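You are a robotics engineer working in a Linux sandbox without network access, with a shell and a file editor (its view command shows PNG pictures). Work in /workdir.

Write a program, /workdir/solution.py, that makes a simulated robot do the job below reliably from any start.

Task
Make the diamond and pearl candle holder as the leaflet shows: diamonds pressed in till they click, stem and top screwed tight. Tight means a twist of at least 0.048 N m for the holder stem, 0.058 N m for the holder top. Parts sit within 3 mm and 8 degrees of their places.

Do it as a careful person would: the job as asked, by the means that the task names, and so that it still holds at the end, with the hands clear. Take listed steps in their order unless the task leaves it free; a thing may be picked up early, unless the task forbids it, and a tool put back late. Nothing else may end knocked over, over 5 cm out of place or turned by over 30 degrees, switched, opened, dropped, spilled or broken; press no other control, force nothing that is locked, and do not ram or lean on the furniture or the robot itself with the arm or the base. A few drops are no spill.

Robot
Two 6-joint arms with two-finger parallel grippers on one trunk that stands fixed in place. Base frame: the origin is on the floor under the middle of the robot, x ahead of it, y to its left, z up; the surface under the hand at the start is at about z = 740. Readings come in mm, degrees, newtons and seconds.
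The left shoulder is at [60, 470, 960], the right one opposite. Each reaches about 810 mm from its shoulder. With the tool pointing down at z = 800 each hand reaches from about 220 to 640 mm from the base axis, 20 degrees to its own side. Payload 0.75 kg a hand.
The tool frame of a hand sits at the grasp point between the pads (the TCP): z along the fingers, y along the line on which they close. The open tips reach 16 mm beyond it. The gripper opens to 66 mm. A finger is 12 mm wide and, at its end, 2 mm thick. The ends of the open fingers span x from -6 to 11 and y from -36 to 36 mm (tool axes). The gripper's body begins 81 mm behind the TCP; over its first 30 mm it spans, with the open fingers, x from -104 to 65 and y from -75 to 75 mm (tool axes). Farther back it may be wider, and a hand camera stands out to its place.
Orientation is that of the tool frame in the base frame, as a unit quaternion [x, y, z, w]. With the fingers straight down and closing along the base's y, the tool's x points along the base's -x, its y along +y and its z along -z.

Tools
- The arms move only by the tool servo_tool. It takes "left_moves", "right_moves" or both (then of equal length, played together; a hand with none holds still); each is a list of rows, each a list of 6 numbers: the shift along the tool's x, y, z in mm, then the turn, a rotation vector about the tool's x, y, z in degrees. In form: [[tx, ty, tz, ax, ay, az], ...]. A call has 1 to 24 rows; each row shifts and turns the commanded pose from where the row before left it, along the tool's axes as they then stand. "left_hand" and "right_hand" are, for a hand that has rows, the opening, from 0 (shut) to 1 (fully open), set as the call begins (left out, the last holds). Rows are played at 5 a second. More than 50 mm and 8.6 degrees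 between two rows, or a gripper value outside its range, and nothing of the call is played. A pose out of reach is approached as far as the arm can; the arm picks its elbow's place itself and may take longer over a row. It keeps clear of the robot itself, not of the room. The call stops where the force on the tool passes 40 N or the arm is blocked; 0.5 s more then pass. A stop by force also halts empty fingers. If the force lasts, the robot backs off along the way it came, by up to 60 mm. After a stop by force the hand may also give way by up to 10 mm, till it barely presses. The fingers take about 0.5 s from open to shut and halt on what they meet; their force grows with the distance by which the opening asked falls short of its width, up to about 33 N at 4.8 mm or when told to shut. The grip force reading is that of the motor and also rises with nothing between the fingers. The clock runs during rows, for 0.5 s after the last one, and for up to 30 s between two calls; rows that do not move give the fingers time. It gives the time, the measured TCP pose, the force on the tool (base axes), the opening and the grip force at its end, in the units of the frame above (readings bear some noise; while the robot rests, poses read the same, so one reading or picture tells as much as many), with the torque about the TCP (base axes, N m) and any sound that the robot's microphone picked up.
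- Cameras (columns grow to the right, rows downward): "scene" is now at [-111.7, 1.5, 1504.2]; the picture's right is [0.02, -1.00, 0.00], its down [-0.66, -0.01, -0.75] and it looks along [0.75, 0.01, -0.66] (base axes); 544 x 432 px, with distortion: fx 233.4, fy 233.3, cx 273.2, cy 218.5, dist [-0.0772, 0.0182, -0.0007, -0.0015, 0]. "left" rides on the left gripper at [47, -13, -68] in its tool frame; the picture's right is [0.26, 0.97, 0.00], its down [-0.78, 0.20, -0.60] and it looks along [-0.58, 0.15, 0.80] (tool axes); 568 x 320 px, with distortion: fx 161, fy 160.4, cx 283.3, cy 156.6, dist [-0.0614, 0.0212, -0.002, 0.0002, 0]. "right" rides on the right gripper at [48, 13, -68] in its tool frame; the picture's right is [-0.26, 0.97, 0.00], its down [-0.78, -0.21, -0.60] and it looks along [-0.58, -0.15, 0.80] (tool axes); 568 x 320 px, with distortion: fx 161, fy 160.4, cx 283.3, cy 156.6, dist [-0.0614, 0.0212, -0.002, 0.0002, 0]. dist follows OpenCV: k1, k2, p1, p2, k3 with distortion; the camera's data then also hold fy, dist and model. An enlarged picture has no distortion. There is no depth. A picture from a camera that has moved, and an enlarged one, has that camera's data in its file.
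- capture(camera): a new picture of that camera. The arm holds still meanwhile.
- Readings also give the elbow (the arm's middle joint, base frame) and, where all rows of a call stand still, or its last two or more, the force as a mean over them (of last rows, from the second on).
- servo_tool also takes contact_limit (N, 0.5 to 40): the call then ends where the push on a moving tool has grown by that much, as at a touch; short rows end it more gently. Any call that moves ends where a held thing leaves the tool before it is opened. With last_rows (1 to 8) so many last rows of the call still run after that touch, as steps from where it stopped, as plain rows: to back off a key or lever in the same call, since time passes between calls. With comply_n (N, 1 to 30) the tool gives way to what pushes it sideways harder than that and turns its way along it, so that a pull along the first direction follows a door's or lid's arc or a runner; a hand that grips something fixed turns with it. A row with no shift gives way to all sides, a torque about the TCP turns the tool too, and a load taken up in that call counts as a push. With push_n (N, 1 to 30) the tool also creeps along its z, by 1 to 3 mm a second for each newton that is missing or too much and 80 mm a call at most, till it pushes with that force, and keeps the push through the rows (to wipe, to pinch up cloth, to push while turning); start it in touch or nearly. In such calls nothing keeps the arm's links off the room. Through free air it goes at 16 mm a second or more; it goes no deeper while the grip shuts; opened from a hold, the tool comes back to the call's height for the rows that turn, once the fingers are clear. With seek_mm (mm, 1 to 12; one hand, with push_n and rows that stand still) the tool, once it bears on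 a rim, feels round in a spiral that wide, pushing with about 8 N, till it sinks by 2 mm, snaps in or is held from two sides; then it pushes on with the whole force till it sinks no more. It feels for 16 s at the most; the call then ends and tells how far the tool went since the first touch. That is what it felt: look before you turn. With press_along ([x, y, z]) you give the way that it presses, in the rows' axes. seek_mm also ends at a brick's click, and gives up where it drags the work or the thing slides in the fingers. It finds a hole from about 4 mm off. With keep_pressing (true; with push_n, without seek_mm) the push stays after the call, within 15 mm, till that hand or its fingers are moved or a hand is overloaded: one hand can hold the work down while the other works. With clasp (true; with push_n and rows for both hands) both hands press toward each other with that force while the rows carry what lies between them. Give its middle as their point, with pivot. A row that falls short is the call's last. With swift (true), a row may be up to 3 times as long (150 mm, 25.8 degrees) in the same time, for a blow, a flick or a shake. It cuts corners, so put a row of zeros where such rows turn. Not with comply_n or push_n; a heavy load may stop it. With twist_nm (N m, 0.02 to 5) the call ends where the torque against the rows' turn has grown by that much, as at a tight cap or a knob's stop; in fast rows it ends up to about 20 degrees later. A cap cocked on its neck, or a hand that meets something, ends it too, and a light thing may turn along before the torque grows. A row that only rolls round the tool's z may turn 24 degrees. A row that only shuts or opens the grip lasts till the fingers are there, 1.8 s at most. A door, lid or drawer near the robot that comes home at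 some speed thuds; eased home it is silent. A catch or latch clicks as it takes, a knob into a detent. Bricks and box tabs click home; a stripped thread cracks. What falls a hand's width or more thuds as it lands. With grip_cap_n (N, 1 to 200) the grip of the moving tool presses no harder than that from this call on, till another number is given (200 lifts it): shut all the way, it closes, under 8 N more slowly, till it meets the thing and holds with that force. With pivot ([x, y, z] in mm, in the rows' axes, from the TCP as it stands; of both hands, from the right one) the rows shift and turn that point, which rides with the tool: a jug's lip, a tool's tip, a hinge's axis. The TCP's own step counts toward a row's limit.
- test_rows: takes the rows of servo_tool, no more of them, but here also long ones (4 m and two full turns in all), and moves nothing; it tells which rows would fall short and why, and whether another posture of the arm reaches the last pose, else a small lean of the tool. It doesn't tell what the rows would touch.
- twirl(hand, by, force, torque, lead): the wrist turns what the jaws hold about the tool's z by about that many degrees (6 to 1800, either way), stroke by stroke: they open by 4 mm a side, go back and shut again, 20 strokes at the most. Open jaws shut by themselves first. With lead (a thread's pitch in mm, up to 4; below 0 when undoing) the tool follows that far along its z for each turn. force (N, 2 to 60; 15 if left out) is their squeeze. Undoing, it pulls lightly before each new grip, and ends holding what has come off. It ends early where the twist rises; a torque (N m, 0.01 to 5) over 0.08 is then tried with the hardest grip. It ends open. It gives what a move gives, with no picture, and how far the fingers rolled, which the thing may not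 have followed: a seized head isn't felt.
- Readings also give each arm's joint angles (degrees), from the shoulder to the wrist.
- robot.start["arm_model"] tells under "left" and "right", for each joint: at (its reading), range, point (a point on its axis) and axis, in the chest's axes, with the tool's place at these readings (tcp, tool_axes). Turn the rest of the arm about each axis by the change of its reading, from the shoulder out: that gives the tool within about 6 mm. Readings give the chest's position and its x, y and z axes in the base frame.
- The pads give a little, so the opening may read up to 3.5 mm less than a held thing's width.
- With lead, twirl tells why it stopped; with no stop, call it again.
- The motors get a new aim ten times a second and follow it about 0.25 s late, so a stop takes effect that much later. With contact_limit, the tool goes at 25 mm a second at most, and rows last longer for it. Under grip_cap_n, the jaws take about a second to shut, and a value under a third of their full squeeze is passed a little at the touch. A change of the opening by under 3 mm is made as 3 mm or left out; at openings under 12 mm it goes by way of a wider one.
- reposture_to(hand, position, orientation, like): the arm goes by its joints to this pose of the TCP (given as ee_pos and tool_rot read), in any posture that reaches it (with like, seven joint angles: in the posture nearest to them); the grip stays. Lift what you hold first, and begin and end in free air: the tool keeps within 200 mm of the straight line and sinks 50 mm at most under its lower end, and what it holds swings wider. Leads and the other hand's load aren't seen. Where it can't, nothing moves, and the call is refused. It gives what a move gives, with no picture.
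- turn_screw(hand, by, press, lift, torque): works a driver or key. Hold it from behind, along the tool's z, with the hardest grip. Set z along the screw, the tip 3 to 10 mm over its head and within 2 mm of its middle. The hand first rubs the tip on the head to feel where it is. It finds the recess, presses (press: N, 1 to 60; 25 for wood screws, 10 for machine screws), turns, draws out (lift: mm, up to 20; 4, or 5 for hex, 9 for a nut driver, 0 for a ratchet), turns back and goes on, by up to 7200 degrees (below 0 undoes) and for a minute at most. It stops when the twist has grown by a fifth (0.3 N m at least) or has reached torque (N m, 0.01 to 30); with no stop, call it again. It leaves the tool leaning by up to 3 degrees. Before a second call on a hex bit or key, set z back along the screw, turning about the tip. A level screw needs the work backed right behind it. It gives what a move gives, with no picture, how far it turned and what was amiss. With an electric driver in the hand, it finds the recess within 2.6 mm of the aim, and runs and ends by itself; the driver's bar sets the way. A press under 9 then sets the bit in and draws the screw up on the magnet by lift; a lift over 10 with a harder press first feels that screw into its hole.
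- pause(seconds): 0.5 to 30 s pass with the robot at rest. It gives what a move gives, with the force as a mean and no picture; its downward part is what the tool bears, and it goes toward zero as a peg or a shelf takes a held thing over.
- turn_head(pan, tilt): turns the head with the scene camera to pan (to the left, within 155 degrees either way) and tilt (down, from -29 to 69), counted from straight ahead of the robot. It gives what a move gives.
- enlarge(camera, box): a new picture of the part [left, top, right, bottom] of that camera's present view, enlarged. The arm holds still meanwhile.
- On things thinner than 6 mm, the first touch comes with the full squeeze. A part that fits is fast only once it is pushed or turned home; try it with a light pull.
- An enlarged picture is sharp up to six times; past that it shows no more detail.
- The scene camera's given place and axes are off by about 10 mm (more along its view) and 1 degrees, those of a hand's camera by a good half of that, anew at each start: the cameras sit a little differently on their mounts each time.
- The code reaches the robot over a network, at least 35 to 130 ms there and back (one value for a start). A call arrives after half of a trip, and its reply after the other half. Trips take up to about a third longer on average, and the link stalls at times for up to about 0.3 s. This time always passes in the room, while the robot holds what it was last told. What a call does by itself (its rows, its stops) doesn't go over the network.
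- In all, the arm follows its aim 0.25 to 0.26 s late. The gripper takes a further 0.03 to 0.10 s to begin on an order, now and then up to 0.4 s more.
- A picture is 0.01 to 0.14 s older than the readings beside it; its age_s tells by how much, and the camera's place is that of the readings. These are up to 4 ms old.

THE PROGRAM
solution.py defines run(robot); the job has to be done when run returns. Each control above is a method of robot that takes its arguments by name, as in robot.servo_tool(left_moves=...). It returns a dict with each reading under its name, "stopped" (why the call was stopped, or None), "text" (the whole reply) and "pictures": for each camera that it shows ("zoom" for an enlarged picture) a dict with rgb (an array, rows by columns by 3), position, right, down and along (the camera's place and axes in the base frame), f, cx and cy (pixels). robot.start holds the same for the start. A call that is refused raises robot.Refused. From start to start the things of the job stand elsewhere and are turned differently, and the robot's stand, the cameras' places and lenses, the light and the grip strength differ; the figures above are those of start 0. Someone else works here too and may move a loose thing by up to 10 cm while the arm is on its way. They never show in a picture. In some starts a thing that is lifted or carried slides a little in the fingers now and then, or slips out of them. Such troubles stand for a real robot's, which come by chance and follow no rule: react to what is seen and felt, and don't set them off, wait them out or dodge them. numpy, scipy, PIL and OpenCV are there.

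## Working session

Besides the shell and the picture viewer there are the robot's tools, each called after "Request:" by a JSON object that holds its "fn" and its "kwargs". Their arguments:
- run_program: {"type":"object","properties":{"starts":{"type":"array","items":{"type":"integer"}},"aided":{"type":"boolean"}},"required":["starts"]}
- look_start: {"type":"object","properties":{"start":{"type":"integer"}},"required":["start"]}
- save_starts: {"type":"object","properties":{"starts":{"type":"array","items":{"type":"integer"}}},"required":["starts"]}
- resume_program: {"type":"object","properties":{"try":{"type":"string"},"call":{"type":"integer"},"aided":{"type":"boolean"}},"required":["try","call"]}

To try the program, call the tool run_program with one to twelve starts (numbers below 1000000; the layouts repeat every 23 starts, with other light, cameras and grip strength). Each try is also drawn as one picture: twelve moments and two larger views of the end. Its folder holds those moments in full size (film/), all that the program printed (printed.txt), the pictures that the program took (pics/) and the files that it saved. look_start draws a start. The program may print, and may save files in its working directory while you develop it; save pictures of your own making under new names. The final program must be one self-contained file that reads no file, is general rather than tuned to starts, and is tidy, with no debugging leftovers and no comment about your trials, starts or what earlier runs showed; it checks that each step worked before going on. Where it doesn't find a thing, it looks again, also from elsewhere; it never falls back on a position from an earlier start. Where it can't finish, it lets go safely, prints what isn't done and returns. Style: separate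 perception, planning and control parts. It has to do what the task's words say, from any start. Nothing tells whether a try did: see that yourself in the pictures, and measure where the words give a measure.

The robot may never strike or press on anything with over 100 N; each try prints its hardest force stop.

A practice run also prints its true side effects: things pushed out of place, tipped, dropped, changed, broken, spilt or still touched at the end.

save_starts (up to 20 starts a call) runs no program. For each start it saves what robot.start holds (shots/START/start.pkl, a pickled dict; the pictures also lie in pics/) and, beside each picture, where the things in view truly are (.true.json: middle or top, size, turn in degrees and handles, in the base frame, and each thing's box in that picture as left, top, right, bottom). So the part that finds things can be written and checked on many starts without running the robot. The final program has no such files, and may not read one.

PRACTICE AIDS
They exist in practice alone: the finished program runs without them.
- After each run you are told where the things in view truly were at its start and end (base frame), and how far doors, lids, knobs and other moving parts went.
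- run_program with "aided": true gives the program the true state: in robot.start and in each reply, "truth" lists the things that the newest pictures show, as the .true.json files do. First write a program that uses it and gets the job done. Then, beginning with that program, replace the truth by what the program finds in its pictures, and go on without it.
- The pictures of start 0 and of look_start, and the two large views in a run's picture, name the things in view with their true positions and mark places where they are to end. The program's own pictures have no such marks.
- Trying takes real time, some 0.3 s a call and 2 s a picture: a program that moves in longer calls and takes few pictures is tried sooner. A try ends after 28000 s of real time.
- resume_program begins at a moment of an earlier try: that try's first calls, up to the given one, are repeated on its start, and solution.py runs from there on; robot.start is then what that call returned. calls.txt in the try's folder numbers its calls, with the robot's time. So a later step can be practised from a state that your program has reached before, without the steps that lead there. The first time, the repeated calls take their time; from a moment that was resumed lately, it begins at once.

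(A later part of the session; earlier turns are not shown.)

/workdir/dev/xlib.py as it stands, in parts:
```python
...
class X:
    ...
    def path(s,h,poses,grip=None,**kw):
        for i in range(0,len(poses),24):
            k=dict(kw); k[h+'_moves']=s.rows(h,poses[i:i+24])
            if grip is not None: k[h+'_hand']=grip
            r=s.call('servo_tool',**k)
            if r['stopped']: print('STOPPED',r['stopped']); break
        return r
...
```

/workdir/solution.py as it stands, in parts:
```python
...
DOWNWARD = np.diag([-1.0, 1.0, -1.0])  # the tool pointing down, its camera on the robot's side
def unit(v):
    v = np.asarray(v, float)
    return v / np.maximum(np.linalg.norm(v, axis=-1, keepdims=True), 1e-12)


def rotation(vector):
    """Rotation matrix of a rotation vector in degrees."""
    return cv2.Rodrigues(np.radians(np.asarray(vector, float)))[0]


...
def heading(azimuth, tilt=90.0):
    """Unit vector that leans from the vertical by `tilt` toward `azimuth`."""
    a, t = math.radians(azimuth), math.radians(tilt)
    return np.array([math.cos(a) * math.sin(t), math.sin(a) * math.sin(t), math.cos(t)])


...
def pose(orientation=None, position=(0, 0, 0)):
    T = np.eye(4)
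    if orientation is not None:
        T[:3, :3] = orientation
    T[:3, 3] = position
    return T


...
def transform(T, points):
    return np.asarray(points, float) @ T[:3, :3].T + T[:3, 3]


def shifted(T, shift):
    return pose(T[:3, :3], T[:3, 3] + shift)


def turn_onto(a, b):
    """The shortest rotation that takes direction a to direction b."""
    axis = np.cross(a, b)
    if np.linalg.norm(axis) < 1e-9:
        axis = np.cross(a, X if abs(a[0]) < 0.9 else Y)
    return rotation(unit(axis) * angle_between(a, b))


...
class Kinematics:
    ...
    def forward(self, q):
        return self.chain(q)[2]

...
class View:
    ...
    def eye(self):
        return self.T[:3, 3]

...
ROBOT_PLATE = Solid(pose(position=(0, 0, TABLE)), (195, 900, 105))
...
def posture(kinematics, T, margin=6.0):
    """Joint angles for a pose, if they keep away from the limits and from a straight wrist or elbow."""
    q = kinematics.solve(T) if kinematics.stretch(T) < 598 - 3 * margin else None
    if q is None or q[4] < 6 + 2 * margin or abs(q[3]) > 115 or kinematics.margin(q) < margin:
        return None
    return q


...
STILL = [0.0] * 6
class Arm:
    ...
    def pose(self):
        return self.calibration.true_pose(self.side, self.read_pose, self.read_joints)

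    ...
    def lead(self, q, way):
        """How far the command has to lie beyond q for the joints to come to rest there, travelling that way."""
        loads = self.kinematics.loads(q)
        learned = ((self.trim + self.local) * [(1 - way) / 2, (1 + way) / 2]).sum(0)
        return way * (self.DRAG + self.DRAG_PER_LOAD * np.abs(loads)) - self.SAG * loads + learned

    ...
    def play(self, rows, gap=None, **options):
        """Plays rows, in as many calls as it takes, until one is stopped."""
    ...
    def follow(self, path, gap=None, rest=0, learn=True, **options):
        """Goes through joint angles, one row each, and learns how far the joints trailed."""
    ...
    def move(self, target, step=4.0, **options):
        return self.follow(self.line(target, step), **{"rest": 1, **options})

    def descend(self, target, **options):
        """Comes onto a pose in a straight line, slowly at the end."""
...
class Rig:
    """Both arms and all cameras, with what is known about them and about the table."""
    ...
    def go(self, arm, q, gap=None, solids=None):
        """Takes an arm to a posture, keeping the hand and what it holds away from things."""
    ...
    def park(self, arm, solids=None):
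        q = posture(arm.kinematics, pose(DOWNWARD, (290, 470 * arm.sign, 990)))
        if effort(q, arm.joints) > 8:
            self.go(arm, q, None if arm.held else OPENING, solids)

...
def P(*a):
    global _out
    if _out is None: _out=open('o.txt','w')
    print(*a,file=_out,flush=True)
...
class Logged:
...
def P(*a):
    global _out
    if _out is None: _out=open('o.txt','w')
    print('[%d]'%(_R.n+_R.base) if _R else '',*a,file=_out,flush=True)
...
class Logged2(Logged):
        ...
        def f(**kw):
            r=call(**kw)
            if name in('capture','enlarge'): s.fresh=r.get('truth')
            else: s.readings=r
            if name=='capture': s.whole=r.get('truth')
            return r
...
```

```bash
cd /workdir; cat dev/build.sh dev/devlib.py dev/devrun.py dev/lib.py dev/t16.py dev/data.py; head -40 /tmp/all.txt
```

```text
#!/bin/bash
# dev build: dev/build.sh [RUN/stepNN.pkl]
cd /workdir; { cat src/*.py dev/devlib.py dev/devrun.py; echo "RESUME='$1'"; [ -n "$2" ] && cat $2; } > solution.py; python3 -m py_compile solution.py; python3 -m pyflakes solution.py 2>/dev/null | grep -v "redefinition\|imported but"
import pickle as _pickle, time as _time
np.set_printoptions(precision=2,suppress=True,linewidth=200)
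DOWN=np.diag([-1.,1,-1])
def ori(yaw=0,pitch=0,roll=0): return rotation([0,0,yaw])@DOWN@rotation([0,pitch,0])@rotation([roll,0,0])
_out=None
def P(*a):
    global _out
    if _out is None: _out=open('o.txt','w')
    print(*a,file=_out,flush=True)
def trace(*a): P(*a)
def _strip(r):
    r=dict(r); r['pictures']={k:{a:b for a,b in p.items() if a!='rgb'} for k,p in (r.get('pictures') or {}).items()}; return r
class Logged:
    def __init__(s,robot):
        s._r=robot; s.start=robot.start; s.Refused=robot.Refused; s._f=open('log.pks','wb'); s.n=0; s.last=robot.start; s.truth=robot.start.get('truth'); s.time=0
        _pickle.dump(('start',{},_strip(robot.start)),s._f)
    def __getattr__(s,name):
        def call(**kw):
            s.n+=1
            try: r=getattr(s._r,name)(**kw)
            except s.Refused as e:
                _pickle.dump((name,kw,str(e)),s._f); s._f.flush(); raise
            _pickle.dump((name,kw,_strip(r)),s._f); s._f.flush(); s.last=r; s.time=r.get('time',s.time)
            if r.get('truth') is not None: s.truth=r['truth']
            return r
        return call


# ---------------- development wrapper
import os as _os, io as _io, traceback as _tb
_R=None; _n=[0]; _t0=_time.process_time(); _w0=_time.time()
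def P(*a):
    global _out
    if _out is None: _out=open('o.txt','w')
    print('[%d]'%(_R.n+_R.base) if _R else '',*a,file=_out,flush=True)
_NAMES={'holder foot':'holder foot','white pearl':'large white pearl','pink pearl':'large pink pearl','pearl band':'pearl band','candle':'votive candle','diamond':'large diamond','holder stem':'holder stem','holder top':'holder top'}
_OFF={'holder foot':-9,'diamond':3.6,'candle':-7.6}
def _truth(part,T):
    c=T[:3,3]-T[:3,2]*_OFF.get(part.kind.name,0); o=[t for t in _R.fresh or [] if t['name']==_NAMES[part.kind.name]]
    if not o: return ''
    t=min(o,key=lambda t:np.linalg.norm(np.array(t['centre'])-c))
    return 'err %s truetilt %s'%((c-np.array(t['centre'])).round(1),t['tilt'])+(' yawerr %.0f'%wrap(azimuth_of(T[:3,0])-t['yaw'],60) if part.kind is FOOT else '')
def _draw(name,views,shape,T,T0=None):
    ims=[]
    for v in views:
        im=cv2.resize(v.rgb[...,::-1],None,fx=1,fy=1)
        for U,c in((T0,(0,0,255)),(T,(0,255,0))):
            if U is None: continue
            for u in visible_contour(v,shape,U).pixels[::2]: cv2.circle(im,tuple(np.rint(u*16).astype(int)),10,c,-1,cv2.LINE_AA,4)
        ims.append(im)
    _os.makedirs('fits',exist_ok=True); cv2.imwrite('fits/%04d_%s.jpg'%(_R.n+_R.base,name.split()[0]),np.hstack(ims))
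def trace_fit(name,fit,part,views,frame=np.eye(4)):
    T=frame@fit.T
    P(name,'sup %.2f n %d'%(fit.support,fit.count),'at',T[:3,3].round(1),'tilt %.0f'%angle_between(T[:3,2],Z),'moved',(fit.T[:3,3]-part.position).round(1),'%.0f deg'%angle_between(fit.T[:3,2],part.axis),_truth(part,T))
    _draw(name,views,part.kind.shape,T)
    _os.makedirs('cases',exist_ok=True)
    _dump((name,fit,Part(part.kind,part.T.copy()),views,_J.scene,_R.fresh,[a.held for a in _J.rig.arms]),'cases/%04d_%s.pkl'%(_R.n+_R.base,name.split()[0]),True)
def trace_view(v):
    _os.makedirs('fits',exist_ok=True); cv2.imwrite('fits/%04d_map.jpg'%(_R.n+_R.base),v.rgb[...,::-1])
    _os.makedirs('cases',exist_ok=True); _dump((v,_J.scene,_R.whole),'cases/%04d_map.pkl'%(_R.n+_R.base),True)
def trace_truth(name,arm,T):
    P(name,'miss',(arm.pose[:3,3]-T[:3,3]).round(1),'F',_R.readings[arm.side+'_force'],'gap',arm.gap,_R.readings['stopped'] or '')
def trace_turn(name,arm,reply):
    extra=''
    if _R.truth is not None:
        _R.capture(camera='scene'); t={u['name']:u for u in _R.fresh}; f=t.get('holder foot')
        extra=' '.join('%s %s yaw %.0f t%s'%(k[7:],t[k]['centre'],wrap(t[k]['yaw']-(f['yaw'] if f and k!='holder foot' else 0)),t[k]['tilt']) for k in('holder foot','holder stem','holder top') if k in t and t[k]['centre'][0]<430)
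    P(name,arm.pose[:3,3].round(1),'F',reply[arm.side+'_force'],'Mz',reply[arm.side+'_wrist_torque'][2],'gap',arm.gap,(reply['stopped'] or '')[:60],extra)
def _singletons():
    d={('g',k):v for k,v in globals().items() if isinstance(v,(type,Kind,Stand))and getattr(v,'__module__',None)==Kind.__module__}
    d.update({('seat',i):s for i,s in enumerate(SEATS)}); d['robot']=_R; return d
class _Pk(_pickle.Pickler):
    def persistent_id(s,o): return s.ids.get(id(o))
    def reducer_override(s,o):
        if isinstance(o,View):
            st={k:v for k,v in o.__dict__.items() if k not in('gray','gradient','grain','sharpness')}
            st['rgb']=None if not s.rgb else ('png',cv2.imencode('.png',o.rgb)[1].tobytes()); return (object.__new__,(View,),st)
        return NotImplemented
class _Un(_pickle.Unpickler):
    def persistent_load(s,k): return _singletons()[k]
def _dump(o,f,rgb=False):
    with open(f,'wb') as h: p=_Pk(h); p.ids={id(v):k for k,v in _singletons().items()}; p.rgb=rgb; p.dump(o)
def trace_step(job):
    k=len(job.steps); P('=== STEP',14-k,job.steps[0] and job.steps[0].name,'t %.0f cpu %.0f wall %.0f'%(_R.time,_time.process_time()-_t0,_time.time()-_w0))
    _dump((job,_R.n+_R.base,_R.readings),'step%02d.pkl'%(14-k))
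class Logged2(Logged):
    base=0; fresh=None; whole=None
    def __getattr__(s,name):
        call=Logged.__getattr__(s,name)
        def f(**kw):
            r=call(**kw)
            if name in('capture','enlarge'): s.fresh=r.get('truth')
            else: s.readings=r
            if name=='capture': s.whole=r.get('truth')
            return r
        return f
_run=run
def run(robot):
    global _R,_J
    _R=Logged2(robot); _R.readings=robot.start
    if RESUME and robot.start.get('time',1)>0:
        _J,_R.base,_=_Un(open('/workdir/runs/'+RESUME,'rb')).load()
    else: _J=Job(_R)
    try: _J.run()
    except Exception: P(_tb.format_exc()); raise
    P('END t %.0f cpu %.0f wall %.0f'%(_R.time,_time.process_time()-_t0,_time.time()-_w0),'left',len(_J.steps))
# offline access to the sources
import glob,json,pickle,sys,os,time
exec(''.join(open(f).read() for f in sorted(glob.glob('/workdir/src/*.py'))),globals())
np.set_printoptions(precision=2,suppress=True,linewidth=200)
def trace(*a): pass
def picture(png):
    d=json.load(open(png[:-4]+'.json')); d['rgb']=cv2.imread(png)[...,::-1].copy(); return d
def old_views(run,h):
    L=pickle.load(open(f'/workdir/runs/{run}/log.pkl','rb')); out=[]; last={}
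    fs=sorted(glob.glob(f'/workdir/runs/{run}/pics/*.png')); fs=[f for f in fs if '/000_' not in f]; i=0
    for n,kw,r,c in L:
        if 'left_ee_pos' in r: last=r
        if n in('capture','enlarge'):
            f=fs[i]; i+=1
            if kw['camera']==h: out.append(View(picture(f),h,np.array(last[h+'_ee_pos']),np.array(last[h+'_joint angles'])[Kinematics.JOINTS],last[h+'_finger_gap']))
    st=dict(L[0][2]); st['pictures']={k:picture(f'/workdir/runs/{run}/pics/000_{k}.png') for k in('left','right','scene')}
    return st,out
def draw(view,items,scale=1):
    im=cv2.resize(view.rgb[...,::-1],None,fx=scale,fy=scale,interpolation=cv2.INTER_CUBIC)
    for px,c in items:
        for u in px:
            if np.all(np.abs(u)<1e4): cv2.circle(im,tuple(np.rint(((u+.5)*scale-.5)*16).astype(int)),10,c,-1,cv2.LINE_AA,4)
    return im
def sheet(ims,cols,out='/tmp/t.png',labels=None):
    h=max(i.shape[0] for i in ims); w=max(i.shape[1] for i in ims); S=np.zeros((h*-(-len(ims)//cols),w*cols,3),np.uint8)
    for k,i in enumerate(ims):
        y,x=k//cols*h,k%cols*w; S[y:y+i.shape[0],x:x+i.shape[1]]=i
        if labels: cv2.putText(S,str(labels[k]),(x+2,y+12),0,.42,(0,255,255),1,cv2.LINE_AA)
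    cv2.imwrite(out,S)
def load_log(run):
    out=[]; f=open(f'/workdir/runs/{run}/log.pks','rb')
    while 1:
        try: out.append(pickle.load(f))
        except EOFError: return out
def full_log(run):
    L=load_log(run); fs=[f for f in sorted(glob.glob(f'/workdir/runs/{run}/pics/*.png'),key=lambda f:int(os.path.basename(f).split('_')[0])) if '/000_' not in f]; k=0
    for i,(n,kw,r) in enumerate(L):
        if isinstance(r,str): continue
        for c,p in r['pictures'].items():
            if i==0: p['file']=f'/workdir/runs/{run}/pics/000_{c}.png'
            elif k<len(fs): p['file']=fs[k]; k+=1
    return L
def with_rgb(r):
    r=dict(r); r['pictures']={k:dict(p,rgb=cv2.imread(p['file'])[...,::-1].copy()) for k,p in r['pictures'].items()}; return r
def run_views(run):
    L=full_log(run); st=with_rgb(L[0][2]); last=st; out=[]
    for i,(n,kw,r) in enumerate(L):
        if isinstance(r,str): continue
        if 'left_ee_pos' in r: last=r
        if n in('capture','enlarge'):
            h=kw['camera']; p=list(with_rgb(r)['pictures'].values())[0]
            v=View(p,h) if h=='scene' else View(p,h,np.array(last[h+'_ee_pos']),np.array(last[h+'_joint angles'])[Kinematics.JOINTS],last[h+'_finger_gap'])
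            v.i=i; v.zoomed=n=='enlarge'; v.truth=r.get('truth'); v.file=p['file']; out.append(v)
    return st,out
from scipy.optimize import least_squares
DS=Shape([box((-84.65,84.65),(-79.65,79.65),(0,15))],contrast=1,spacing=4); PS=Shape([box((-99.6,99.6),(-99.6,99.6),(0,12))],contrast=1,spacing=4)
def calibrated(run):
    st,vs=run_views(run); C=Calibration(st); tr=[v for v in vs if v.camera=='scene'][0].truth+st['truth']; mk={}
    for h,n,S in(('left','diamond stand',DS),('right','pearl stand',PS)):
        t=[t for t in tr if t['name']==n][0]; m=mk[h]=C.add_landmark(flat_pose(*t['centre'][:2],t['yaw']+90),(.3,.3,.3))
        for v in vs:
            if v.camera==h and not v.zoomed:
                C.place(v); D=C.doubt(v,m); T=C.landmark(m); sd=np.sqrt(np.trace(D[3:,3:]))
                f=fit_shape([v],S,T,D*9,[r for r in(40,25,15,8,4) if r<5*sd]+[3,2,1.5]); f=fit_shape([v],S,f.T,(5,5,5,20,20,20),(2,1.5))
                if f.support>.45 and f.count>50: C.add(v,m,f)
    for v in vs: C.place(v)
    return C,vs,tr,mk
def score(v,S,T,hidden=None):
    c=visible_contour(v,S,T,hidden)
    return np.log1p(edge_strength(v,c.pixels[None],c.normals[None],c.contrast[None])/2).sum(),len(c)
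def tune(make,p,items,doubt,rounds=3,span=1.,reaches=(1.5,1,.6,.5),hidden=None,fixed=()):
    # items: [views,T]
    p=dict(p)
    for it in range(rounds):
        S=make(**p)
        for i in items: f=fit_shape(i[0],S,i[1],doubt,reaches,hidden); i[1]=f.T; i[2:]=[f.support]
        for k in p:
            if k in fixed: continue
            g=np.linspace(-span,span,11); sc=[]
            for d in g:
                S=make(**{**p,k:p[k]+d}); a=np.sum([score(v,S,i[1],hidden) for i in items for v in i[0]],0); sc.append(a[0]/a[1])
            p[k]=round(p[k]+g[np.argmax(sc)],2)
        span*=.55; print(p,round(max(sc),3),'support',np.mean([i[2] for i in items]).round(2),flush=True)
    return p
def state_views(run,pkl):
    # views of a run, placed with the calibration saved in a state file
    d=pickle.load(open('/workdir/runs/'+pkl,'rb')); L=load_log(run)
    st=dict(L[0][2]); st['arm_model']=d['model']; st['pictures']={k:dict(p,rgb=np.zeros((432,544,3) if k=='scene' else (320,568,3),np.uint8)) for k,p in d['pics'].items()}
    C=Calibration(st); C.mounts=d['mounts']
    for k,v in d['cal'].items():
        if k in C.unknowns: C.unknowns[k].value=v
    fs=[f for f in sorted(glob.glob(f'/workdir/runs/{run}/pics/*.png'),key=lambda f:int(os.path.basename(f).split('_')[0]))]
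    n=sum(1 for a,kw,r in L[1:] if not isinstance(r,str) and r['pictures']); fs=fs[-n:]; out=[]; last=st; k=0
    for i,(a,kw,r) in enumerate(L):
        if isinstance(r,str) or i==0: continue
        if 'left_ee_pos' in r: last=r
        if r['pictures']:
            f=fs[k]; k+=1; h=kw['camera']; p=dict(list(r['pictures'].values())[0],rgb=cv2.imread(f)[...,::-1].copy())
            v=View(p,h) if h=='scene' else View(p,h,np.array(last[h+'_ee_pos']),np.array(last[h+'_joint angles'])[Kinematics.JOINTS],last[h+'_finger_gap'])
            v.i=i; v.zoomed=a=='enlarge'; v.truth=r.get('truth'); v.file=f; v.n=int(os.path.basename(f).split('_')[0]); out.append(C.place(v))
    return C,out
# offline: plan_grasp for all parts of all layouts, from the truth
exec(open('/workdir/dev/lib.py').read())
KINDS={'holder foot':FOOT,'large white pearl':WHITE_PEARL,'large pink pearl':PINK_PEARL,'pearl band':BAND,'votive candle':CANDLE,'large diamond':DIAMOND,'holder stem':STEM,'holder top':TOP}
OFF={FOOT:-9,DIAMOND:3.6,CANDLE:-7.6}
def truth_part(t,az=None):
    k=KINDS[t['name']]; ax=heading(t['yaw'] if az is None else az,t['tilt'])
    T=axis_pose(np.array(t['centre'])+ax*OFF.get(k,0),ax)
    if k is FOOT: T=flat_pose(*t['centre'][:2],t['yaw'])
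    return Part(k,T)
class Fake:
    def __init__(s,st): s.start=st
def setup(s):
    st=pickle.load(open(f'/workdir/shots/{s}/start.pkl','rb')); rig=Rig(Fake(st)); sc=rig.scene
    tr=json.load(open(glob.glob(f'/workdir/shots/{s}/pics/*scene.true.json')[0]))['things']
    for t in tr:
        if t['name']=='diamond stand': sc.stands[DIAMOND_STAND]=flat_pose(*t['centre'][:2],t['yaw']+90)
        elif t['name']=='pearl stand': sc.stands[PEARL_STAND]=flat_pose(*t['centre'][:2],t['yaw']+90)
        elif t['name']=='holder foot': sc.foot=truth_part(t)
        elif t['name'] in KINDS: sc.loose.append(truth_part(t))
    return rig
if __name__=='__main__':
  for s in map(int,sys.argv[1:]):
    rig=setup(s); sc=rig.scene; out=[]
    def plan(p):
        t0=time.time(); r=[]
        for a in rig.arms_for(p.position):
            c,g=plan_grasp(a,p,sc); r.append((c,g,a))
            if g: break
        c,g,a=r[-1]
        out.append('%s%s t%.0f:%s'%(p.kind.name.split()[-1][:2],a.side[0].upper(),angle_between(p.axis,Z),'NONE %s'%p.position if g is None else '%.0f/%.0f/%.0f'%(c,angle_between(g.tool[:3,2],-Z),angle_between(g.held.axis,-Z)))+('(%.0fs)'%(time.time()-t0) if time.time()-t0>3 else ''))
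    plan(sc.foot); sc.foot=Part(FOOT,flat_pose(335,0,s*7))
    for seat in SEATS:
        p=min((p for p in sc.loose if p.kind is seat.kind),key=lambda p:p.position[0]); plan(p); sc.loose.remove(p); sc.mounted.append(seat)
    print(s,' | '.join(out),flush=True)
exec(open('/workdir/dev/lib.py').read())
def closeups(starts=(0,8,13,12,18,11)):
    out=[]
    for s in starts:
        C,vs=state_views(f'028_start{s}',f'028_start{s}/c.pkl'); by={v.i:v for v in vs}
        items=pickle.load(open(f'/workdir/runs/028_start{s}/items.pkl','rb')); groups={}
        for n,t in items: groups.setdefault((t['name'],tuple(t['centre'])),[t,[]])[1].append(by[n])
        out+=[(s,t,v) for t,v in groups.values()]
    return out
def square(v,c,r,size=220):
    p=v.project(np.array(c,float)); k=v.scale(np.array(c,float))*r*2/size
    M=np.array([[k,0,p[0]-k*size/2],[0,k,p[1]-k*size/2]])
    return cv2.warpAffine(v.rgb[...,::-1],M,(size,size),flags=cv2.INTER_CUBIC|cv2.WARP_INVERSE_MAP)
def mosaics():
    out=[]
    for run in sorted(glob.glob('/workdir/runs/027_*'))+sorted(glob.glob('/workdir/runs/028_*')):
        run=os.path.basename(run); st,vs=run_views(run); vs=[v for v in vs if v.camera=='scene']
        k=[i for i,v in enumerate(vs) if not v.zoomed][0]; m=overhead(vs[k],vs[k+1:k+9]); m.truth=vs[k].truth; m.run=run; out.append(m)
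    return out
== start 0 [319.9, 149.8, 1018.6] [375.5, -181.5, 1010.8] [0.9, 41.4] [0.1, 0.1, 960.0] [-1.1170e+02  1.5000e+00  1.5042e+03] 233.4 161.0 161.0 (320, 568, 3)
   holder foot        [524, -93, 749] [100, 100, 18] 24 0 [740, 758]
   large white pearl  [456, -255, 762] [22, 23, 21] -80 0 [752, 773]
   large pink pearl   [441, -326, 762] [22, 23, 21] 176 0 [752, 773]
   large white pearl  [522, -368, 762] [22, 23, 21] -18 0 [752, 773]
   pearl band         [602, -350, 759] [57, 57, 14] -80 0 [752, 765]
   votive candle      [540, -424, 767] [36, 36, 55] 127 0 [740, 795]
   large diamond      [506, 285, 750] [21, 22, 27] -106 90 [740, 761]
   large diamond      [474, 121, 761] [21, 22, 27] -91 0 [748, 775]
   large diamond      [344, 57, 750] [21, 22, 27] -37 90 [740, 761]
   large diamond      [486, 211, 753] [21, 22, 27] 117 114 [734, 772]
   large diamond      [423, 141, 750] [21, 22, 27] -111 90 [740, 761]
   large diamond      [523, 68, 761] [21, 22, 27] -91 0 [748, 775]
   holder stem        [584, 118, 793] [18, 18, 89] -91 0 [748, 837]
   holder top         [566, -268, 776] [52, 52, 48] -34 0 [752, 800]
   pearl stand        [535, -303, 750] [200, 200, 20] -80 0 [740, 760]
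   diamond stand      [529, 120, 747] [160, 170, 15] -91 0 [740, 755]
== start 1 [333.1, 118.3, 1048.5] [329.0, -126.7, 1047.8] [-19.7, 43.9] [-0.2, -0.1, 960.0] [-119.3  -31.3 1500.2] 255.2 161.0 161.0 (320, 568, 3)
   holder foot        [555, -149, 749] [100, 100, 18] 65 0 [740, 758]
   large white pearl  [465, -290, 762] [22, 23, 21] -90 0 [752, 773]
   large pink pearl   [465, -350, 762] [22, 23, 21] -90 0 [752, 773]
   large white pearl  [557, -350, 762] [22, 23, 21] 107 0 [752, 773]
   pearl band         [582, -436, 759] [57, 57, 14] 28 0 [752, 765]
   votive candle      [462, -491, 767] [36, 36, 55] 34 0 [740, 795]
   large diamond      [508, 174, 750] [21, 22, 27] 160 90 [740, 761]
   large diamond      [409, -15, 750] [21, 22, 27] 147 90 [736, 765]
   large diamond      [465, 18, 761] [21, 22, 27] -90 0 [748, 775]
   large diamond      [556, 243, 750] [21, 22, 27] 74 90 [740, 761]
   large diamond      [515, 70, 761] [21, 22, 27] -90 0 [748, 775]
   large diamond      [531, -36, 749] [21, 22, 27] -131 63 [729, 768]
   holder stem        [575, 70, 793] [18, 18, 89] -90 0 [748, 837]
   holder top         [541, -286, 776] [52, 52, 48] 99 0 [752, 800]
   diamond stand      [520, 70, 747] [160, 170, 15] -90 0 [740, 755]
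   pearl stand        [535, -350, 750] [200, 200, 20] -90 0 [740, 760]
== start 2 [342.8, 238.5, 1063.7] [338.6, -95.3, 971.4] [0.1, 55.7] [-0.0, 0.1, 960.2] [-1.2710e+02  2.0000e-01  1.4822e+03] 291.3 161.0 161.0 (320, 568, 3)
   holder foot        [556, -10, 749] [100, 100, 18] 133 0 [740, 758]
   large white pearl  [495, -126, 751] [22, 23, 21] 15 67 [732, 770]
   large pink pearl   [600, -304, 762] [22, 23, 21] 150 0 [752, 773]
   large white pearl  [443, -329, 762] [22, 23, 21] -2 0 [752, 773]
   pearl band         [531, -312, 759] [57, 57, 14] 88 0 [752, 765]
```

```bash
cd /workdir; cat runs/029_start3/o.txt | cut -c1-200 | head -150; ls runs/029_start3; ls runs/029_start3/film
```

```text
[0] === STEP 0 None t 0 cpu 0 wall 0
[16] fingers left 0.99 231 [-0.21 -0.03 -0.44 -3.72  4.1   2.38]
[18] stand left 0.96 159 [ 1.46  0.1   0.23  6.79  5.1  -3.08]
[21] stand left 0.89 160 [ -0.07   2.15  -0.52  -9.6    0.18 -10.97]
[24] stand left 0.91 146 [-0.04 -0.2  -0.16  0.63 -0.17  0.35]
[28] stand left 0.9 148 [-0.26 -0.54  0.15  3.35 -2.17  3.58]
[31] stand left 0.96 153 [ 0.45 -0.03  0.25  0.58  1.82  0.6 ]
[33] stand left 0.99 154 [ 0.08 -0.33  0.11  0.77  0.5   0.05]
[36] stand left 0.96 152 [0.31 0.1  0.08 0.24 0.42 0.03]
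[41] fingers right 1.0 242 [-0.54  0.06  0.15 -4.75  4.02  1.06]
[43] stand right 0.83 156 [ 1.94  0.43 -2.15  8.47  8.47 -0.06]
[47] stand right 0.96 165 [ 0.48  0.53 -0.41 -1.02 -4.87 -0.79]
[50] stand right 0.87 168 [ 0.05  0.05  0.3  -0.48  2.35  0.05]
[52] stand right 0.81 157 [-1.07 -0.13 -0.56  1.73 -5.05  0.5 ]
[54] stand right 0.78 171 [ 0.09  0.79  0.26 -3.04  2.05 -1.05]
[56] stand right 0.92 166 [ 0.16  0.2   0.01 -1.14  0.62  0.47]
[58] stand right 0.87 174 [-0.22 -0.01  0.    0.08  0.38  0.15]
[59] residuals [1.0, 1.2, 4.3, 1.0, 3.1, 2.4, 2.0, 1.4, 1.2, 1.9, 4.4, 1.9, 10.7, 1.6, 1.8, 2.3, 1.2, 1.5]
[59] === STEP 1 diamond t 131 cpu 4 wall 80
[68] foot 0.27 [468.65  -6.05 739.85]
[68]   found candle 0.57 [ 506.52 -268.66  771.5 ]
[68]   found pink pearl 0.59 [ 587.2  -207.75  762.03]
[68]   found pearl band 0.24 [ 583.   -313.9   755.86]
[68]   found holder top 0.42 [518.31 104.57 764.  ]
[68]   found holder stem 0.46 [575.09 218.03 791.88]
[68]   found white pearl 0.57 [ 492.82 -124.27  761.98]
[68]   found white pearl 0.53 [ 483.11 -357.84  750.14]
[68]   found diamond 0.34 [465.03 165.9  764.62]
[68]   found diamond 0.33 [463.83 217.54 764.66]
[68]   found diamond 0.32 [508.26 164.85 771.6 ]
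[68]   found diamond 0.24 [592.35 346.47 756.44]
[68]   found diamond 0.2 [460.1  329.61 750.59]
[68]   found diamond 0.14 [ 466.5  -264.97  762.91]
[72] inspect holder foot sup 0.49 n 1269 at [468.6  -6.4 738.9] tilt 0 moved [-0.  -0.4 -1.1] 0 deg err [-0.4 -2.4 -1.1] truetilt 0 yawerr 4
[72] grasp right 28.138859699586007 (19.999999999999993, 19.999999999999993, array([ 8.46,  0.  , 26.13]))
[75]   confirm sup 0.37 n 612 at [469.   -6.7 739.4] tilt 1 moved [ 0.4 -0.2 -0.6] 1 deg err [ 0.1 -2.5 -0.6] truetilt 0 yawerr 4
[77]   reach reaching for the holder foot [-0.01 -0.2   0.37] None
[78]   shut 17.0
[80] TROUBLE moving the right arm: stopped in row 2 (right hand): the force on the tool passed its limit at 40 N (the readings are from after the stop); the commanded pose is now the measured one
[84]   reach putting the holder foot down [-0.86 -1.92 -1.1 ] None
[97] holder 0.65 [ 0.27  1.45 -0.52]
[97]   found candle 0.57 [ 506.52 -268.66  771.5 ]
[97]   found pink pearl 0.58 [ 587.19 -207.76  762.03]
[97]   found pearl band 0.24 [ 582.58 -313.68  755.88]
[97]   found holder top 0.41 [518.29 104.57 764.02]
[97]   found holder stem 0.46 [575.08 218.04 791.88]
[97]   found white pearl 0.58 [ 492.8  -124.28  761.99]
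[97]   found white pearl 0.53 [ 483.1  -357.82  750.14]
[97]   found diamond 0.35 [464.87 165.83 764.63]
[97]   found diamond 0.33 [463.86 217.48 764.65]
[97]   found diamond 0.31 [508.26 164.87 771.58]
[97]   found diamond 0.26 [592.32 346.45 756.44]
[97]   found diamond 0.19 [460.09 330.38 750.64]
[97]   found diamond 0.14 [622.18 164.21 750.85]
[101] inspect diamond sup 0.76 n 294 at [459.  331.3 750.8] tilt 64 moved [-1.1  0.9  0.2] 107 deg err [-0.2 -1.4  0.2] truetilt 63
[101] grasp left 50.68671184962514 (29.999999999999993, 33.50291647115582, array([ 3.06, -0.  , 10.67]))
[103]   confirm sup 0.91 n 125 at [459.2 331.3 750.4] tilt 63 moved [ 0.1  0.1 -0.4] 1 deg err [-0.1 -1.3 -0.2] truetilt 63
[105]   reach reaching for the diamond [-0.56 -0.08 -0.05] None
[106]   shut 20.4
[108]   held sup 0.99 n 70 at [457.7 332.5 778.4] tilt 60 moved [ 0.5 -0.4 -0.2] 4 deg err [ 0.5 -1.2 -0.3] truetilt 64
[110]   held sup 0.76 n 70 at [354.2 -25.1 789.3] tilt 1 moved [ 0.1 -0.  -0.3] 1 deg err [-0.7 -1.1 -1.3] truetilt 3
[111]   holder sup 0.71 n 278 at [333.6   1.2 739. ] tilt 0 moved [-0.4  3.2 -1. ] 0 deg err [-0.4 -0.8 -1. ] truetilt 0 yawerr -0
[113]   over miss [-2.   0.2  8.4] F [-0.7, 0.4, 2.7] gap 20.4 
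[114]   in miss [-0.7 -0.6  1.4] F [-3.3, 3.6, 4.1] gap 20.4 
[115]   in miss [-0.4 -0.7  0.3] F [-2.0, 2.6, 3.3] gap 20.4 
[120]   holder sup 0.50 n 504 at [333.5   1.1 738.4] tilt 0 moved [-0.1 -0.1 -1.6] 0 deg err [-0.5 -0.9 -1.6] truetilt 0 yawerr 0
[121]   sits sup 0.72 n 130 at [356.4 -20.3 765.8] tilt 0 moved [ 0.3 -0.3 -0.7] 0 deg err [-0.6 -0.3 -1.8] truetilt 0
[123]   holder sup 0.75 n 254 at [333.4   0.7 739.2] tilt 0 moved [-0.1 -0.4 -0.8] 0 deg err [-0.6 -1.3 -0.8] truetilt 0 yawerr -0
[125]   reach reaching for a diamond [ 0.6   1.73 -1.39] None
[126]   press 15 [-4.1, 7.8, 18.1] [ 0.29  1.72 -2.78] snap
[127] === STEP 2 diamond t 231 cpu 20 wall 176
[138] holder 0.63 [ 0.76 -1.29 -0.37]
[138]   found candle 0.57 [ 506.52 -268.66  771.5 ]
[138]   found pink pearl 0.58 [ 587.19 -207.75  762.03]
[138]   found pearl band 0.25 [ 582.94 -313.86  755.9 ]
[138]   found holder top 0.41 [518.26 104.54 764.06]
[138]   found holder stem 0.44 [575.12 218.05 791.86]
[138]   found white pearl 0.57 [ 492.8  -124.28  761.99]
[138]   found white pearl 0.53 [ 483.07 -357.83  750.15]
[138]   found diamond 0.37 [464.91 165.84 764.62]
[138]   found diamond 0.34 [463.84 217.44 764.66]
[138]   found diamond 0.33 [508.29 164.82 771.6 ]
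[138]   found diamond 0.25 [592.36 346.43 756.44]
[138]   found diamond 0.15 [622.17 164.22 750.86]
[142] inspect diamond sup 0.82 n 256 at [464.4 218.9 764.9] tilt 0 moved [0.5 1.5 0.3] 2 deg err [-0.6 -1.1  0.3] truetilt 0
[142] grasp left 20.338572492644843 (15.000367923976833, 14.87333077754581, array([ 3.71, -0.  ,  8.77]))
[144]   confirm sup 0.86 n 123 at [464.6 219.  764.6] tilt 1 moved [ 0.2  0.1 -0.4] 1 deg err [-0.5 -1.  -0. ] truetilt 0
[146]   reach reaching for the diamond [ 0.5   0.48 -0.61] None
[147]   shut 20.0
[149]   held sup 0.78 n 84 at [465.1 219.4 794. ] tilt 1 moved [-0.4 -0.4  0.1] 1 deg err [-0.9 -0.7 -0.6] truetilt 0
[151]   held sup 0.65 n 122 at [324.7 -30.5 791.3] tilt 7 moved [ 0.8  0.1 -1.1] 7 deg err [-2.7 -0.8 -1.3] truetilt 2
[152]   holder sup 0.66 n 492 at [332.7   0.9 738.7] tilt 0 moved [-0.7  0.2 -1.3] 0 deg err [-1.3 -1.1 -1.3] truetilt 0 yawerr -0
[154]   over miss [ 1.  -0.7 11.4] F [0.8, -0.8, 4.1] gap 20.0 
[155]   in miss [0.9 0.7 4. ] F [-1.8, 4.1, 9.3] gap 20.0 
[157]   held sup 0.70 n 123 at [325.  -29.2 788.7] tilt 2 moved [ 0.3  0.2 -0.7] 2 deg err [-3.  -0.3 -0.9] truetilt 7
[158]   holder sup 0.60 n 500 at [332.5   1.1 738.2] tilt 0 moved [-0.2  0.2 -1.8] 0 deg err [-1.5 -0.9 -1.8] truetilt 0 yawerr -0
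[159]   over miss [-0.3  1.4  8.9] F [-4.7, 11.3, 2.3] gap 20.0 
[160]   in miss [-0.7 -2.1  2.5] F [-6.8, 15.2, 7.6] gap 20.0 
[162]   held sup 0.68 n 125 at [325.3 -28.4 786.7] tilt 6 moved [-0.4  0.2  0.4] 6 deg err [-3.  -0.7 -1.9] truetilt 7
[163]   holder sup 0.61 n 481 at [332.6   0.5 738.1] tilt 0 moved [ 0.1 -0.6 -1.9] 0 deg err [-1.4 -0.5 -1.9] truetilt 0 yawerr -0
[164]   over miss [ 0.6 -0.5  9.4] F [-3.1, 10.0, 2.1] gap 20.0 
[165]   in miss [ 0.3 -1.   3.9] F [0.2, -0.3, 7.3] gap 20.0 
[167]   held sup 0.69 n 122 at [326.1 -32.4 790.7] tilt 4 moved [-0.1 -0.   0.1] 3 deg err [-3.  -1.6 -1.9] truetilt 13
[168]   holder sup 0.57 n 522 at [332.4   0.6 738.5] tilt 0 moved [-0.2  0.1 -1.5] 0 deg err [-1.6 -0.4 -1.5] truetilt 0 yawerr -0
[170]   over miss [-0.2  0.4  9.3] F [-0.2, 0.7, 3.6] gap 20.0 
[171]   in miss [-0.1 -0.7  3.3] F [-4.9, 13.2, 7.1] gap 20.0 
[172] TROUBLE the diamond does not go into its place
[172] TROUBLE 2 there is no way to put the diamond down
[182] holder 0.62 [ 1.85 -1.47 -0.36]
[182]   found candle 0.57 [ 506.52 -268.66  771.49]
[182]   found pink pearl 0.58 [ 587.2  -207.75  762.03]
[182]   found pearl band 0.23 [ 582.56 -313.67  755.9 ]
[182]   found holder top 0.42 [518.29 104.5  764.02]
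[182]   found holder stem 0.39 [575.67 218.25 791.91]
[182]   found white pearl 0.57 [ 492.8  -124.28  761.99]
[182]   found white pearl 0.53 [ 483.11 -357.84  750.14]
[182]   found diamond 0.42 [465.3  165.65 765.89]
[182]   found diamond 0.35 [514.99 165.68 764.66]
[182]   found diamond 0.25 [592.34 346.47 756.44]
[182]   found diamond 0.14 [ 466.12 -265.21  762.91]
[182]   found diamond 0.14 [623.19 164.41 750.84]
[187] inspect diamond sup 0.65 n 286 at [462.6 162.3 766.2] tilt 27 moved [-2.7 -3.3  0.3] 57 deg err [-0.8 -1.1 -0. ] truetilt 26
[187] grasp left 10.332209100049536 (7.999999999999981, 18.652068944916127, array([3.76, 0.  , 8.76]))
[190]   confirm sup 0.88 n 137 at [462.3 162.6 766.2] tilt 26 moved [-0.3  0.2 -0.1] 1 deg err [-1.1 -1.  -0.1] truetilt 26
[192]   reach reaching for the diamond [ 0.17 -0.02  0.3 ] None
[193]   shut 20.0
[195]   held sup 0.86 n 94 at [461.2 162.4 795. ] tilt 26 moved [ 0.1 -0.2 -0. ] 1 deg err [-1.2 -1.1 -0.2] truetilt 26
[197]   held sup 0.74 n 96 at [322.5 -31.  788.4] tilt 1 moved [-0.4 -0.   0.9] 1 deg err [-1.4 -0.9 -1.2] truetilt 0
[198]   holder sup 0.54 n 323 at [333.2   1.1 739.9] tilt 0 moved [ 0.8  0.5 -0.1] 0 deg err [-0.8  0.1 -0.1] truetilt 0 yawerr 0
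[199]   over miss [ 0.7 -0.4 10.5] F [-6.2, 8.6, 2.6] gap 20.0 
[200]   in miss [ 1.5 -2.6  3.7] F [-1.0, 1.8, 5.1] gap 20.0 
[202]   held sup 0.67 n 95 at [326.  -28.3 787.5] tilt 1 moved [ 0.1  0.  -0.1] 0 deg err [-2.1 -0.3 -2.1] truetilt 1
[203]   holder sup 0.58 n 335 at [332.8   1.  738.9] tilt 0 moved [-0.4 -0.1 -1.1] 0 deg err [-1.2 -0.  -1.1] truetilt 0 yawerr 0
[204]   over miss [2.5 1.5 9.7] F [-4.9, 7.6, 2.4] gap 20.0 
[205]   in miss [ 0.9 -0.1  0.2] F [-0.8, 2.8, 3.8] gap 20.0 
[206]   in miss [-0.5  0.1 -0.2] F [-5.9, 9.8, 1.7] gap 20.0 
[211]   holder sup 0.47 n 494 at [333.3   0.8 738.6] tilt 0 moved [ 0.4 -0.2 -1.4] 0 deg err [-0.7 -0.2 -1.4] truetilt 0 yawerr 0
[212]   sits sup 0.83 n 116 at [326.7 -30.5 765.8] tilt 0 moved [ 0.4 -1.  -0.7] 0 deg err [-1.3 -1.5 -1.8] truetilt 0
[214]   holder sup 0.78 n 331 at [333.7   0.8 738.8] tilt 0 moved [ 0.4  0.  -1.2] 0 deg err [-0.3 -0.2 -1.2] truetilt 0 yawerr 1
[216]   reach reaching for a diamond [-0.95  2.1  -1.8 ] None
[217]   press 15 [1.9, -3.5, 20.6] [-0.96  1.49 -1.89] 
[218]   press 6 [-1.7, 4.5, 23.5] [-0.85  2.19 -2.8 ] snap
[219] === STEP 3 diamond t 363 cpu 37 wall 310
[231] holder 0.59 [ 0.55 -1.78 -0.32]
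[231]   found candle 0.56 [ 506.53 -268.66  771.49]
[231]   found pink pearl 0.59 [ 587.19 -207.75  762.03]
[231]   found pearl band 0.23 [ 582.57 -313.67  755.89]
[231]   found holder top 0.42 [518.27 104.48 764.03]
[231]   found holder stem 0.41 [575.42 218.48 791.9 ]
[231]   found white pearl 0.57 [ 492.79 -124.28  761.99]
calls.txt
cases
film
film.png
fits
log.pks
o.txt
pics
printed.txt
solution.py
step00.pkl
step01.pkl
step02.pkl
step03.pkl
step04.pkl
step05.pkl
step06.pkl
00_0s.png
01_39s.png
02_84s.png
03_131s.png
04_176s.png
05_238s.png
06_297s.png
07_414s.png
08_530s.png
09_636s.png
10_688s.png
11_720s.png
```

```bash
cd /workdir; grep "holder foot\|== start" /tmp/all.txt | cut -c1-70 | paste - - | awk '{print $3, $(NF-9),$(NF-8),$(NF-7)}' | head -30; grep "holder foot" /tmp/all.txt; grep -v "==\|diamond\|foot" /tmp/all.txt | awk '$(NF-2)!=0' 
```

```text
0 [524, -93, 749]
1 [555, -149, 749]
2 [556, -10, 749]
3 [469, -4, 749]
4 [574, -21, 749]
5 [527, 37, 749]
6 [466, -73, 749]
7 [504, -50, 749]
8 [512, -13, 749]
9 [498, 15, 749]
10 [462, 63, 749]
11 [463, 159, 749]
12 [534, 18, 749]
13 [460, -12, 749]
14 [446, 65, 749]
15 [524, -23, 749]
16 [568, -83, 749]
17 [447, -23, 749]
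18 [468, 21, 749]
19 [473, -43, 749]
   holder foot        [524, -93, 749] [100, 100, 18] 24 0 [740, 758]
   holder foot        [555, -149, 749] [100, 100, 18] 65 0 [740, 758]
   holder foot        [556, -10, 749] [100, 100, 18] 133 0 [740, 758]
   holder foot        [469, -4, 749] [100, 100, 18] -172 0 [740, 758]
   holder foot        [574, -21, 749] [100, 100, 18] -48 0 [740, 758]
   holder foot        [527, 37, 749] [100, 100, 18] -88 0 [740, 758]
   holder foot        [466, -73, 749] [100, 100, 18] 36 0 [740, 758]
   holder foot        [504, -50, 749] [100, 100, 18] -90 0 [740, 758]
   holder foot        [512, -13, 749] [100, 100, 18] 90 0 [740, 758]
   holder foot        [498, 15, 749] [100, 100, 18] -37 0 [740, 758]
   holder foot        [462, 63, 749] [100, 100, 18] 98 0 [740, 758]
   holder foot        [463, 159, 749] [100, 100, 18] 106 0 [740, 758]
   holder foot        [534, 18, 749] [100, 100, 18] -158 0 [740, 758]
   holder foot        [460, -12, 749] [100, 100, 18] 84 0 [740, 758]
   holder foot        [446, 65, 749] [100, 100, 18] -57 0 [740, 758]
   holder foot        [524, -23, 749] [100, 100, 18] -93 0 [740, 758]
   holder foot        [568, -83, 749] [100, 100, 18] 57 0 [740, 758]
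   holder foot        [447, -23, 749] [100, 100, 18] -99 0 [740, 758]
   holder foot        [468, 21, 749] [100, 100, 18] -87 0 [740, 758]
   holder foot        [473, -43, 749] [100, 100, 18] -48 0 [740, 758]
   large white pearl  [495, -126, 751] [22, 23, 21] 15 67 [732, 770]
   pearl band         [584, -313, 755] [57, 57, 14] 134 17 [737, 773]
   large pink pearl   [501, -381, 751] [22, 23, 21] -54 90 [740, 762]
   large white pearl  [514, -54, 751] [22, 23, 21] 177 113 [737, 766]
   large pink pearl   [395, -278, 750] [22, 23, 21] 127 180 [740, 761]
   votive candle      [454, -396, 758] [36, 36, 55] -179 90 [736, 779]
   pearl band         [443, -361, 754] [57, 57, 14] -73 15 [737, 771]
   pearl band         [427, -160, 758] [57, 57, 14] -29 24 [736, 779]
   holder top         [552, 25, 763] [52, 52, 48] -148 45 [720, 805]
   votive candle      [451, -340, 758] [36, 36, 55] 6 90 [737, 779]
   large white pearl  [469, -316, 751] [22, 23, 21] -171 90 [737, 766]
   pearl band         [604, -303, 758] [57, 57, 14] 58 25 [735, 781]
   pearl band         [488, -378, 756] [57, 57, 14] -161 21 [738, 775]
   votive candle      [468, -355, 758] [36, 36, 55] -3 90 [737, 779]
   large white pearl  [662, -199, 751] [22, 23, 21] -58 113 [732, 770]
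   large white pearl  [521, -324, 751] [22, 23, 21] -9 90 [735, 767]
```

View /workdir/start0/pics/000_scene.png

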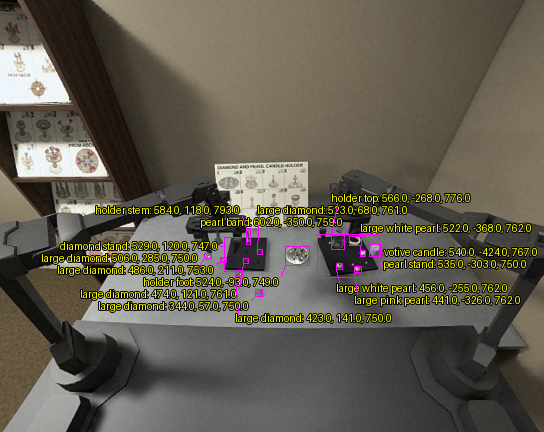

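```bash
cd /workdir; cat dev/yb.sh; cat dev/jlog.py; cat > dev/e22.py <<'EOF'
def slopes(k,q,point):
    p=transform(k.forward(q),point)
    return np.array([transform(k.forward(q+0.01*e),point)-p for e in np.eye(6)]).T/0.01
def steer(arm,point,goal,joints,step=2.5,rows=None,axes=[0,1,2],relax=True,**options):
    k=arm.kinematics; q=arm.joints; start=transform(arm.pose,point); path=[]
    count=rows or max(math.ceil(np.linalg.norm((goal-start)[axes])/step),1)
    for i in range(1,count+1):
        aim=start+(goal-start)*i/count; q=q.copy()
        q[joints]+=np.linalg.lstsq(slopes(k,q,point)[axes][:,joints],(aim-transform(k.forward(q),point))[axes],rcond=None)[0]
        path.append(q)
    if relax:
        q0=arm.joints; arm.order=q0+arm.lead(q0,np.zeros(6))
    return arm.follow(path,rest=1,**options)
def run(robot):
    R=Logged(robot); rig=Rig(R); rng=np.random.default_rng(1); point=np.array([3.5,0,25.]); res=[]
    for arm in rig.arms: rig.park(arm)
    for arm in rig.arms:
      for trial in range(14):
        mode=trial%2
        tilt=[0,0,15,15,30,30][trial%6]; az=rng.uniform(0,360) if tilt<20 else -60*arm.sign
        for _ in range(50):
            Rm=turn_onto(-Z,heading(az,180-tilt))@rotation(Z*rng.uniform(0,360))@DOWNWARD
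            goal=np.array([335+rng.uniform(-30,30),rng.uniform(-30,30),800.]); T=pose(Rm,goal-Rm@point)
            q=posture(arm.kinematics,shifted(T,Z*20))
            if q is not None: break
        else: continue
        rig.go(arm,posture(arm.kinematics,shifted(T,Z*50+heading(rng.uniform(0,360))*20),1) if posture(arm.kinematics,shifted(T,Z*50+heading(0)*20),1) is not None and 0 else q,solids=[ROBOT_PLATE])
        e=lambda z=0:(transform(arm.pose,point)-goal-Z*z)
        rad=unit((goal-arm.kinematics.shoulder)*[1,1,0]); tan=np.cross(Z,rad); f=lambda z=0:np.array([e(z)@rad,e(z)@tan,e(z)[2]]).round(1)
        out=['go',f(20)]
        arm.play([STILL]*8); out+=['wait',f(20)]
        arm.descend(shifted(T,Z*7)); out+=['over',f(7)]
        if mode==0:
            arm.move(shifted(T,Z*0),2.5,learn=False); out+=['in',f()]
        else:
            for i in range(3):
                if np.linalg.norm(e()[:2])<0.4: break
                steer(arm,point,goal,[3,4],rows=2,axes=[0,1]); out+=['aim',f(7)]
            steer(arm,point,goal,[1,3,4],learn=False); out+=['in',f()]
        arm.play([STILL]*8); out+=['wait',f()]
        P(arm.side,mode,tilt,*out)
        arm.move(shifted(T,Z*40),10,learn=False)
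      rig.park(arm)
EOF
dev/yb.sh dev/e22.py; tail -3 solution.py
```

```text
#!/bin/bash
# build an experiment on top of src (without the task's run), no Ex helpers
cd /workdir; cat $(ls src/*.py | grep -v 90_) dev/devlib.py "$@" > solution.py; python3 -m py_compile solution.py
exec(open('/workdir/dev/lib.py').read())
def joint_log(run,side,model=None):
    L=load_log(run); st=L[0][2]; k=Kinematics((model or st['arm_model'])[side],np.array([0,0,CHEST])); cmd=None; out=[]; last=st
    for i,(n,kw,r) in enumerate(L):
        if isinstance(r,str) or side+'_ee_pos' not in r: continue
        q=np.array(r[side+'_joint angles'])[k.JOINTS]; qf=k.solve(read_pose(r,side),q); q0=k.solve(read_pose(last,side),q)
        if n=='reposture_to' and kw['hand']==side: cmd=pose(Rotation.from_quat(kw['orientation']).as_matrix(),kw['position'])
        if n=='servo_tool' and side+'_moves' in kw and cmd is not None:
            path=[k.solve(cmd,q)]
            for row in kw[side+'_moves']: cmd=cmd@pose(rotation(row[3:]),row[:3]); path.append(k.solve(cmd,q))
            if r['stopped']: cmd=None
            elif all(p is not None for p in path) and qf is not None and q0 is not None: out.append(dict(i=i,path=np.array(path),q=qf,q0=q0,F=r[side+'_force'],t=r['time']-last['time'],loads=k.loads(qf),gap=r[side+'_finger_gap']))
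        last=r
    return out
if __name__=='__main__':
    a,b=int(sys.argv[3]),int(sys.argv[4])
    for d in joint_log(sys.argv[1],sys.argv[2]):
        if a<=d['i']<=b:
            e=d['path'][-1]-d['q']+Arm.SAG*d['loads']
            print(d['i'],'rows %2d'%(len(d['path'])-1),'t%4.1f'%d['t'],'moved',(d['q']-d['q0'])[:5],'cmd moved',(d['path'][-1]-d['path'][0])[:5],'trail',e[:5],'F',d['F'])
        P(arm.side,mode,tilt,*out)
        arm.move(shifted(T,Z*40),10,learn=False)
      rig.park(arm)
```

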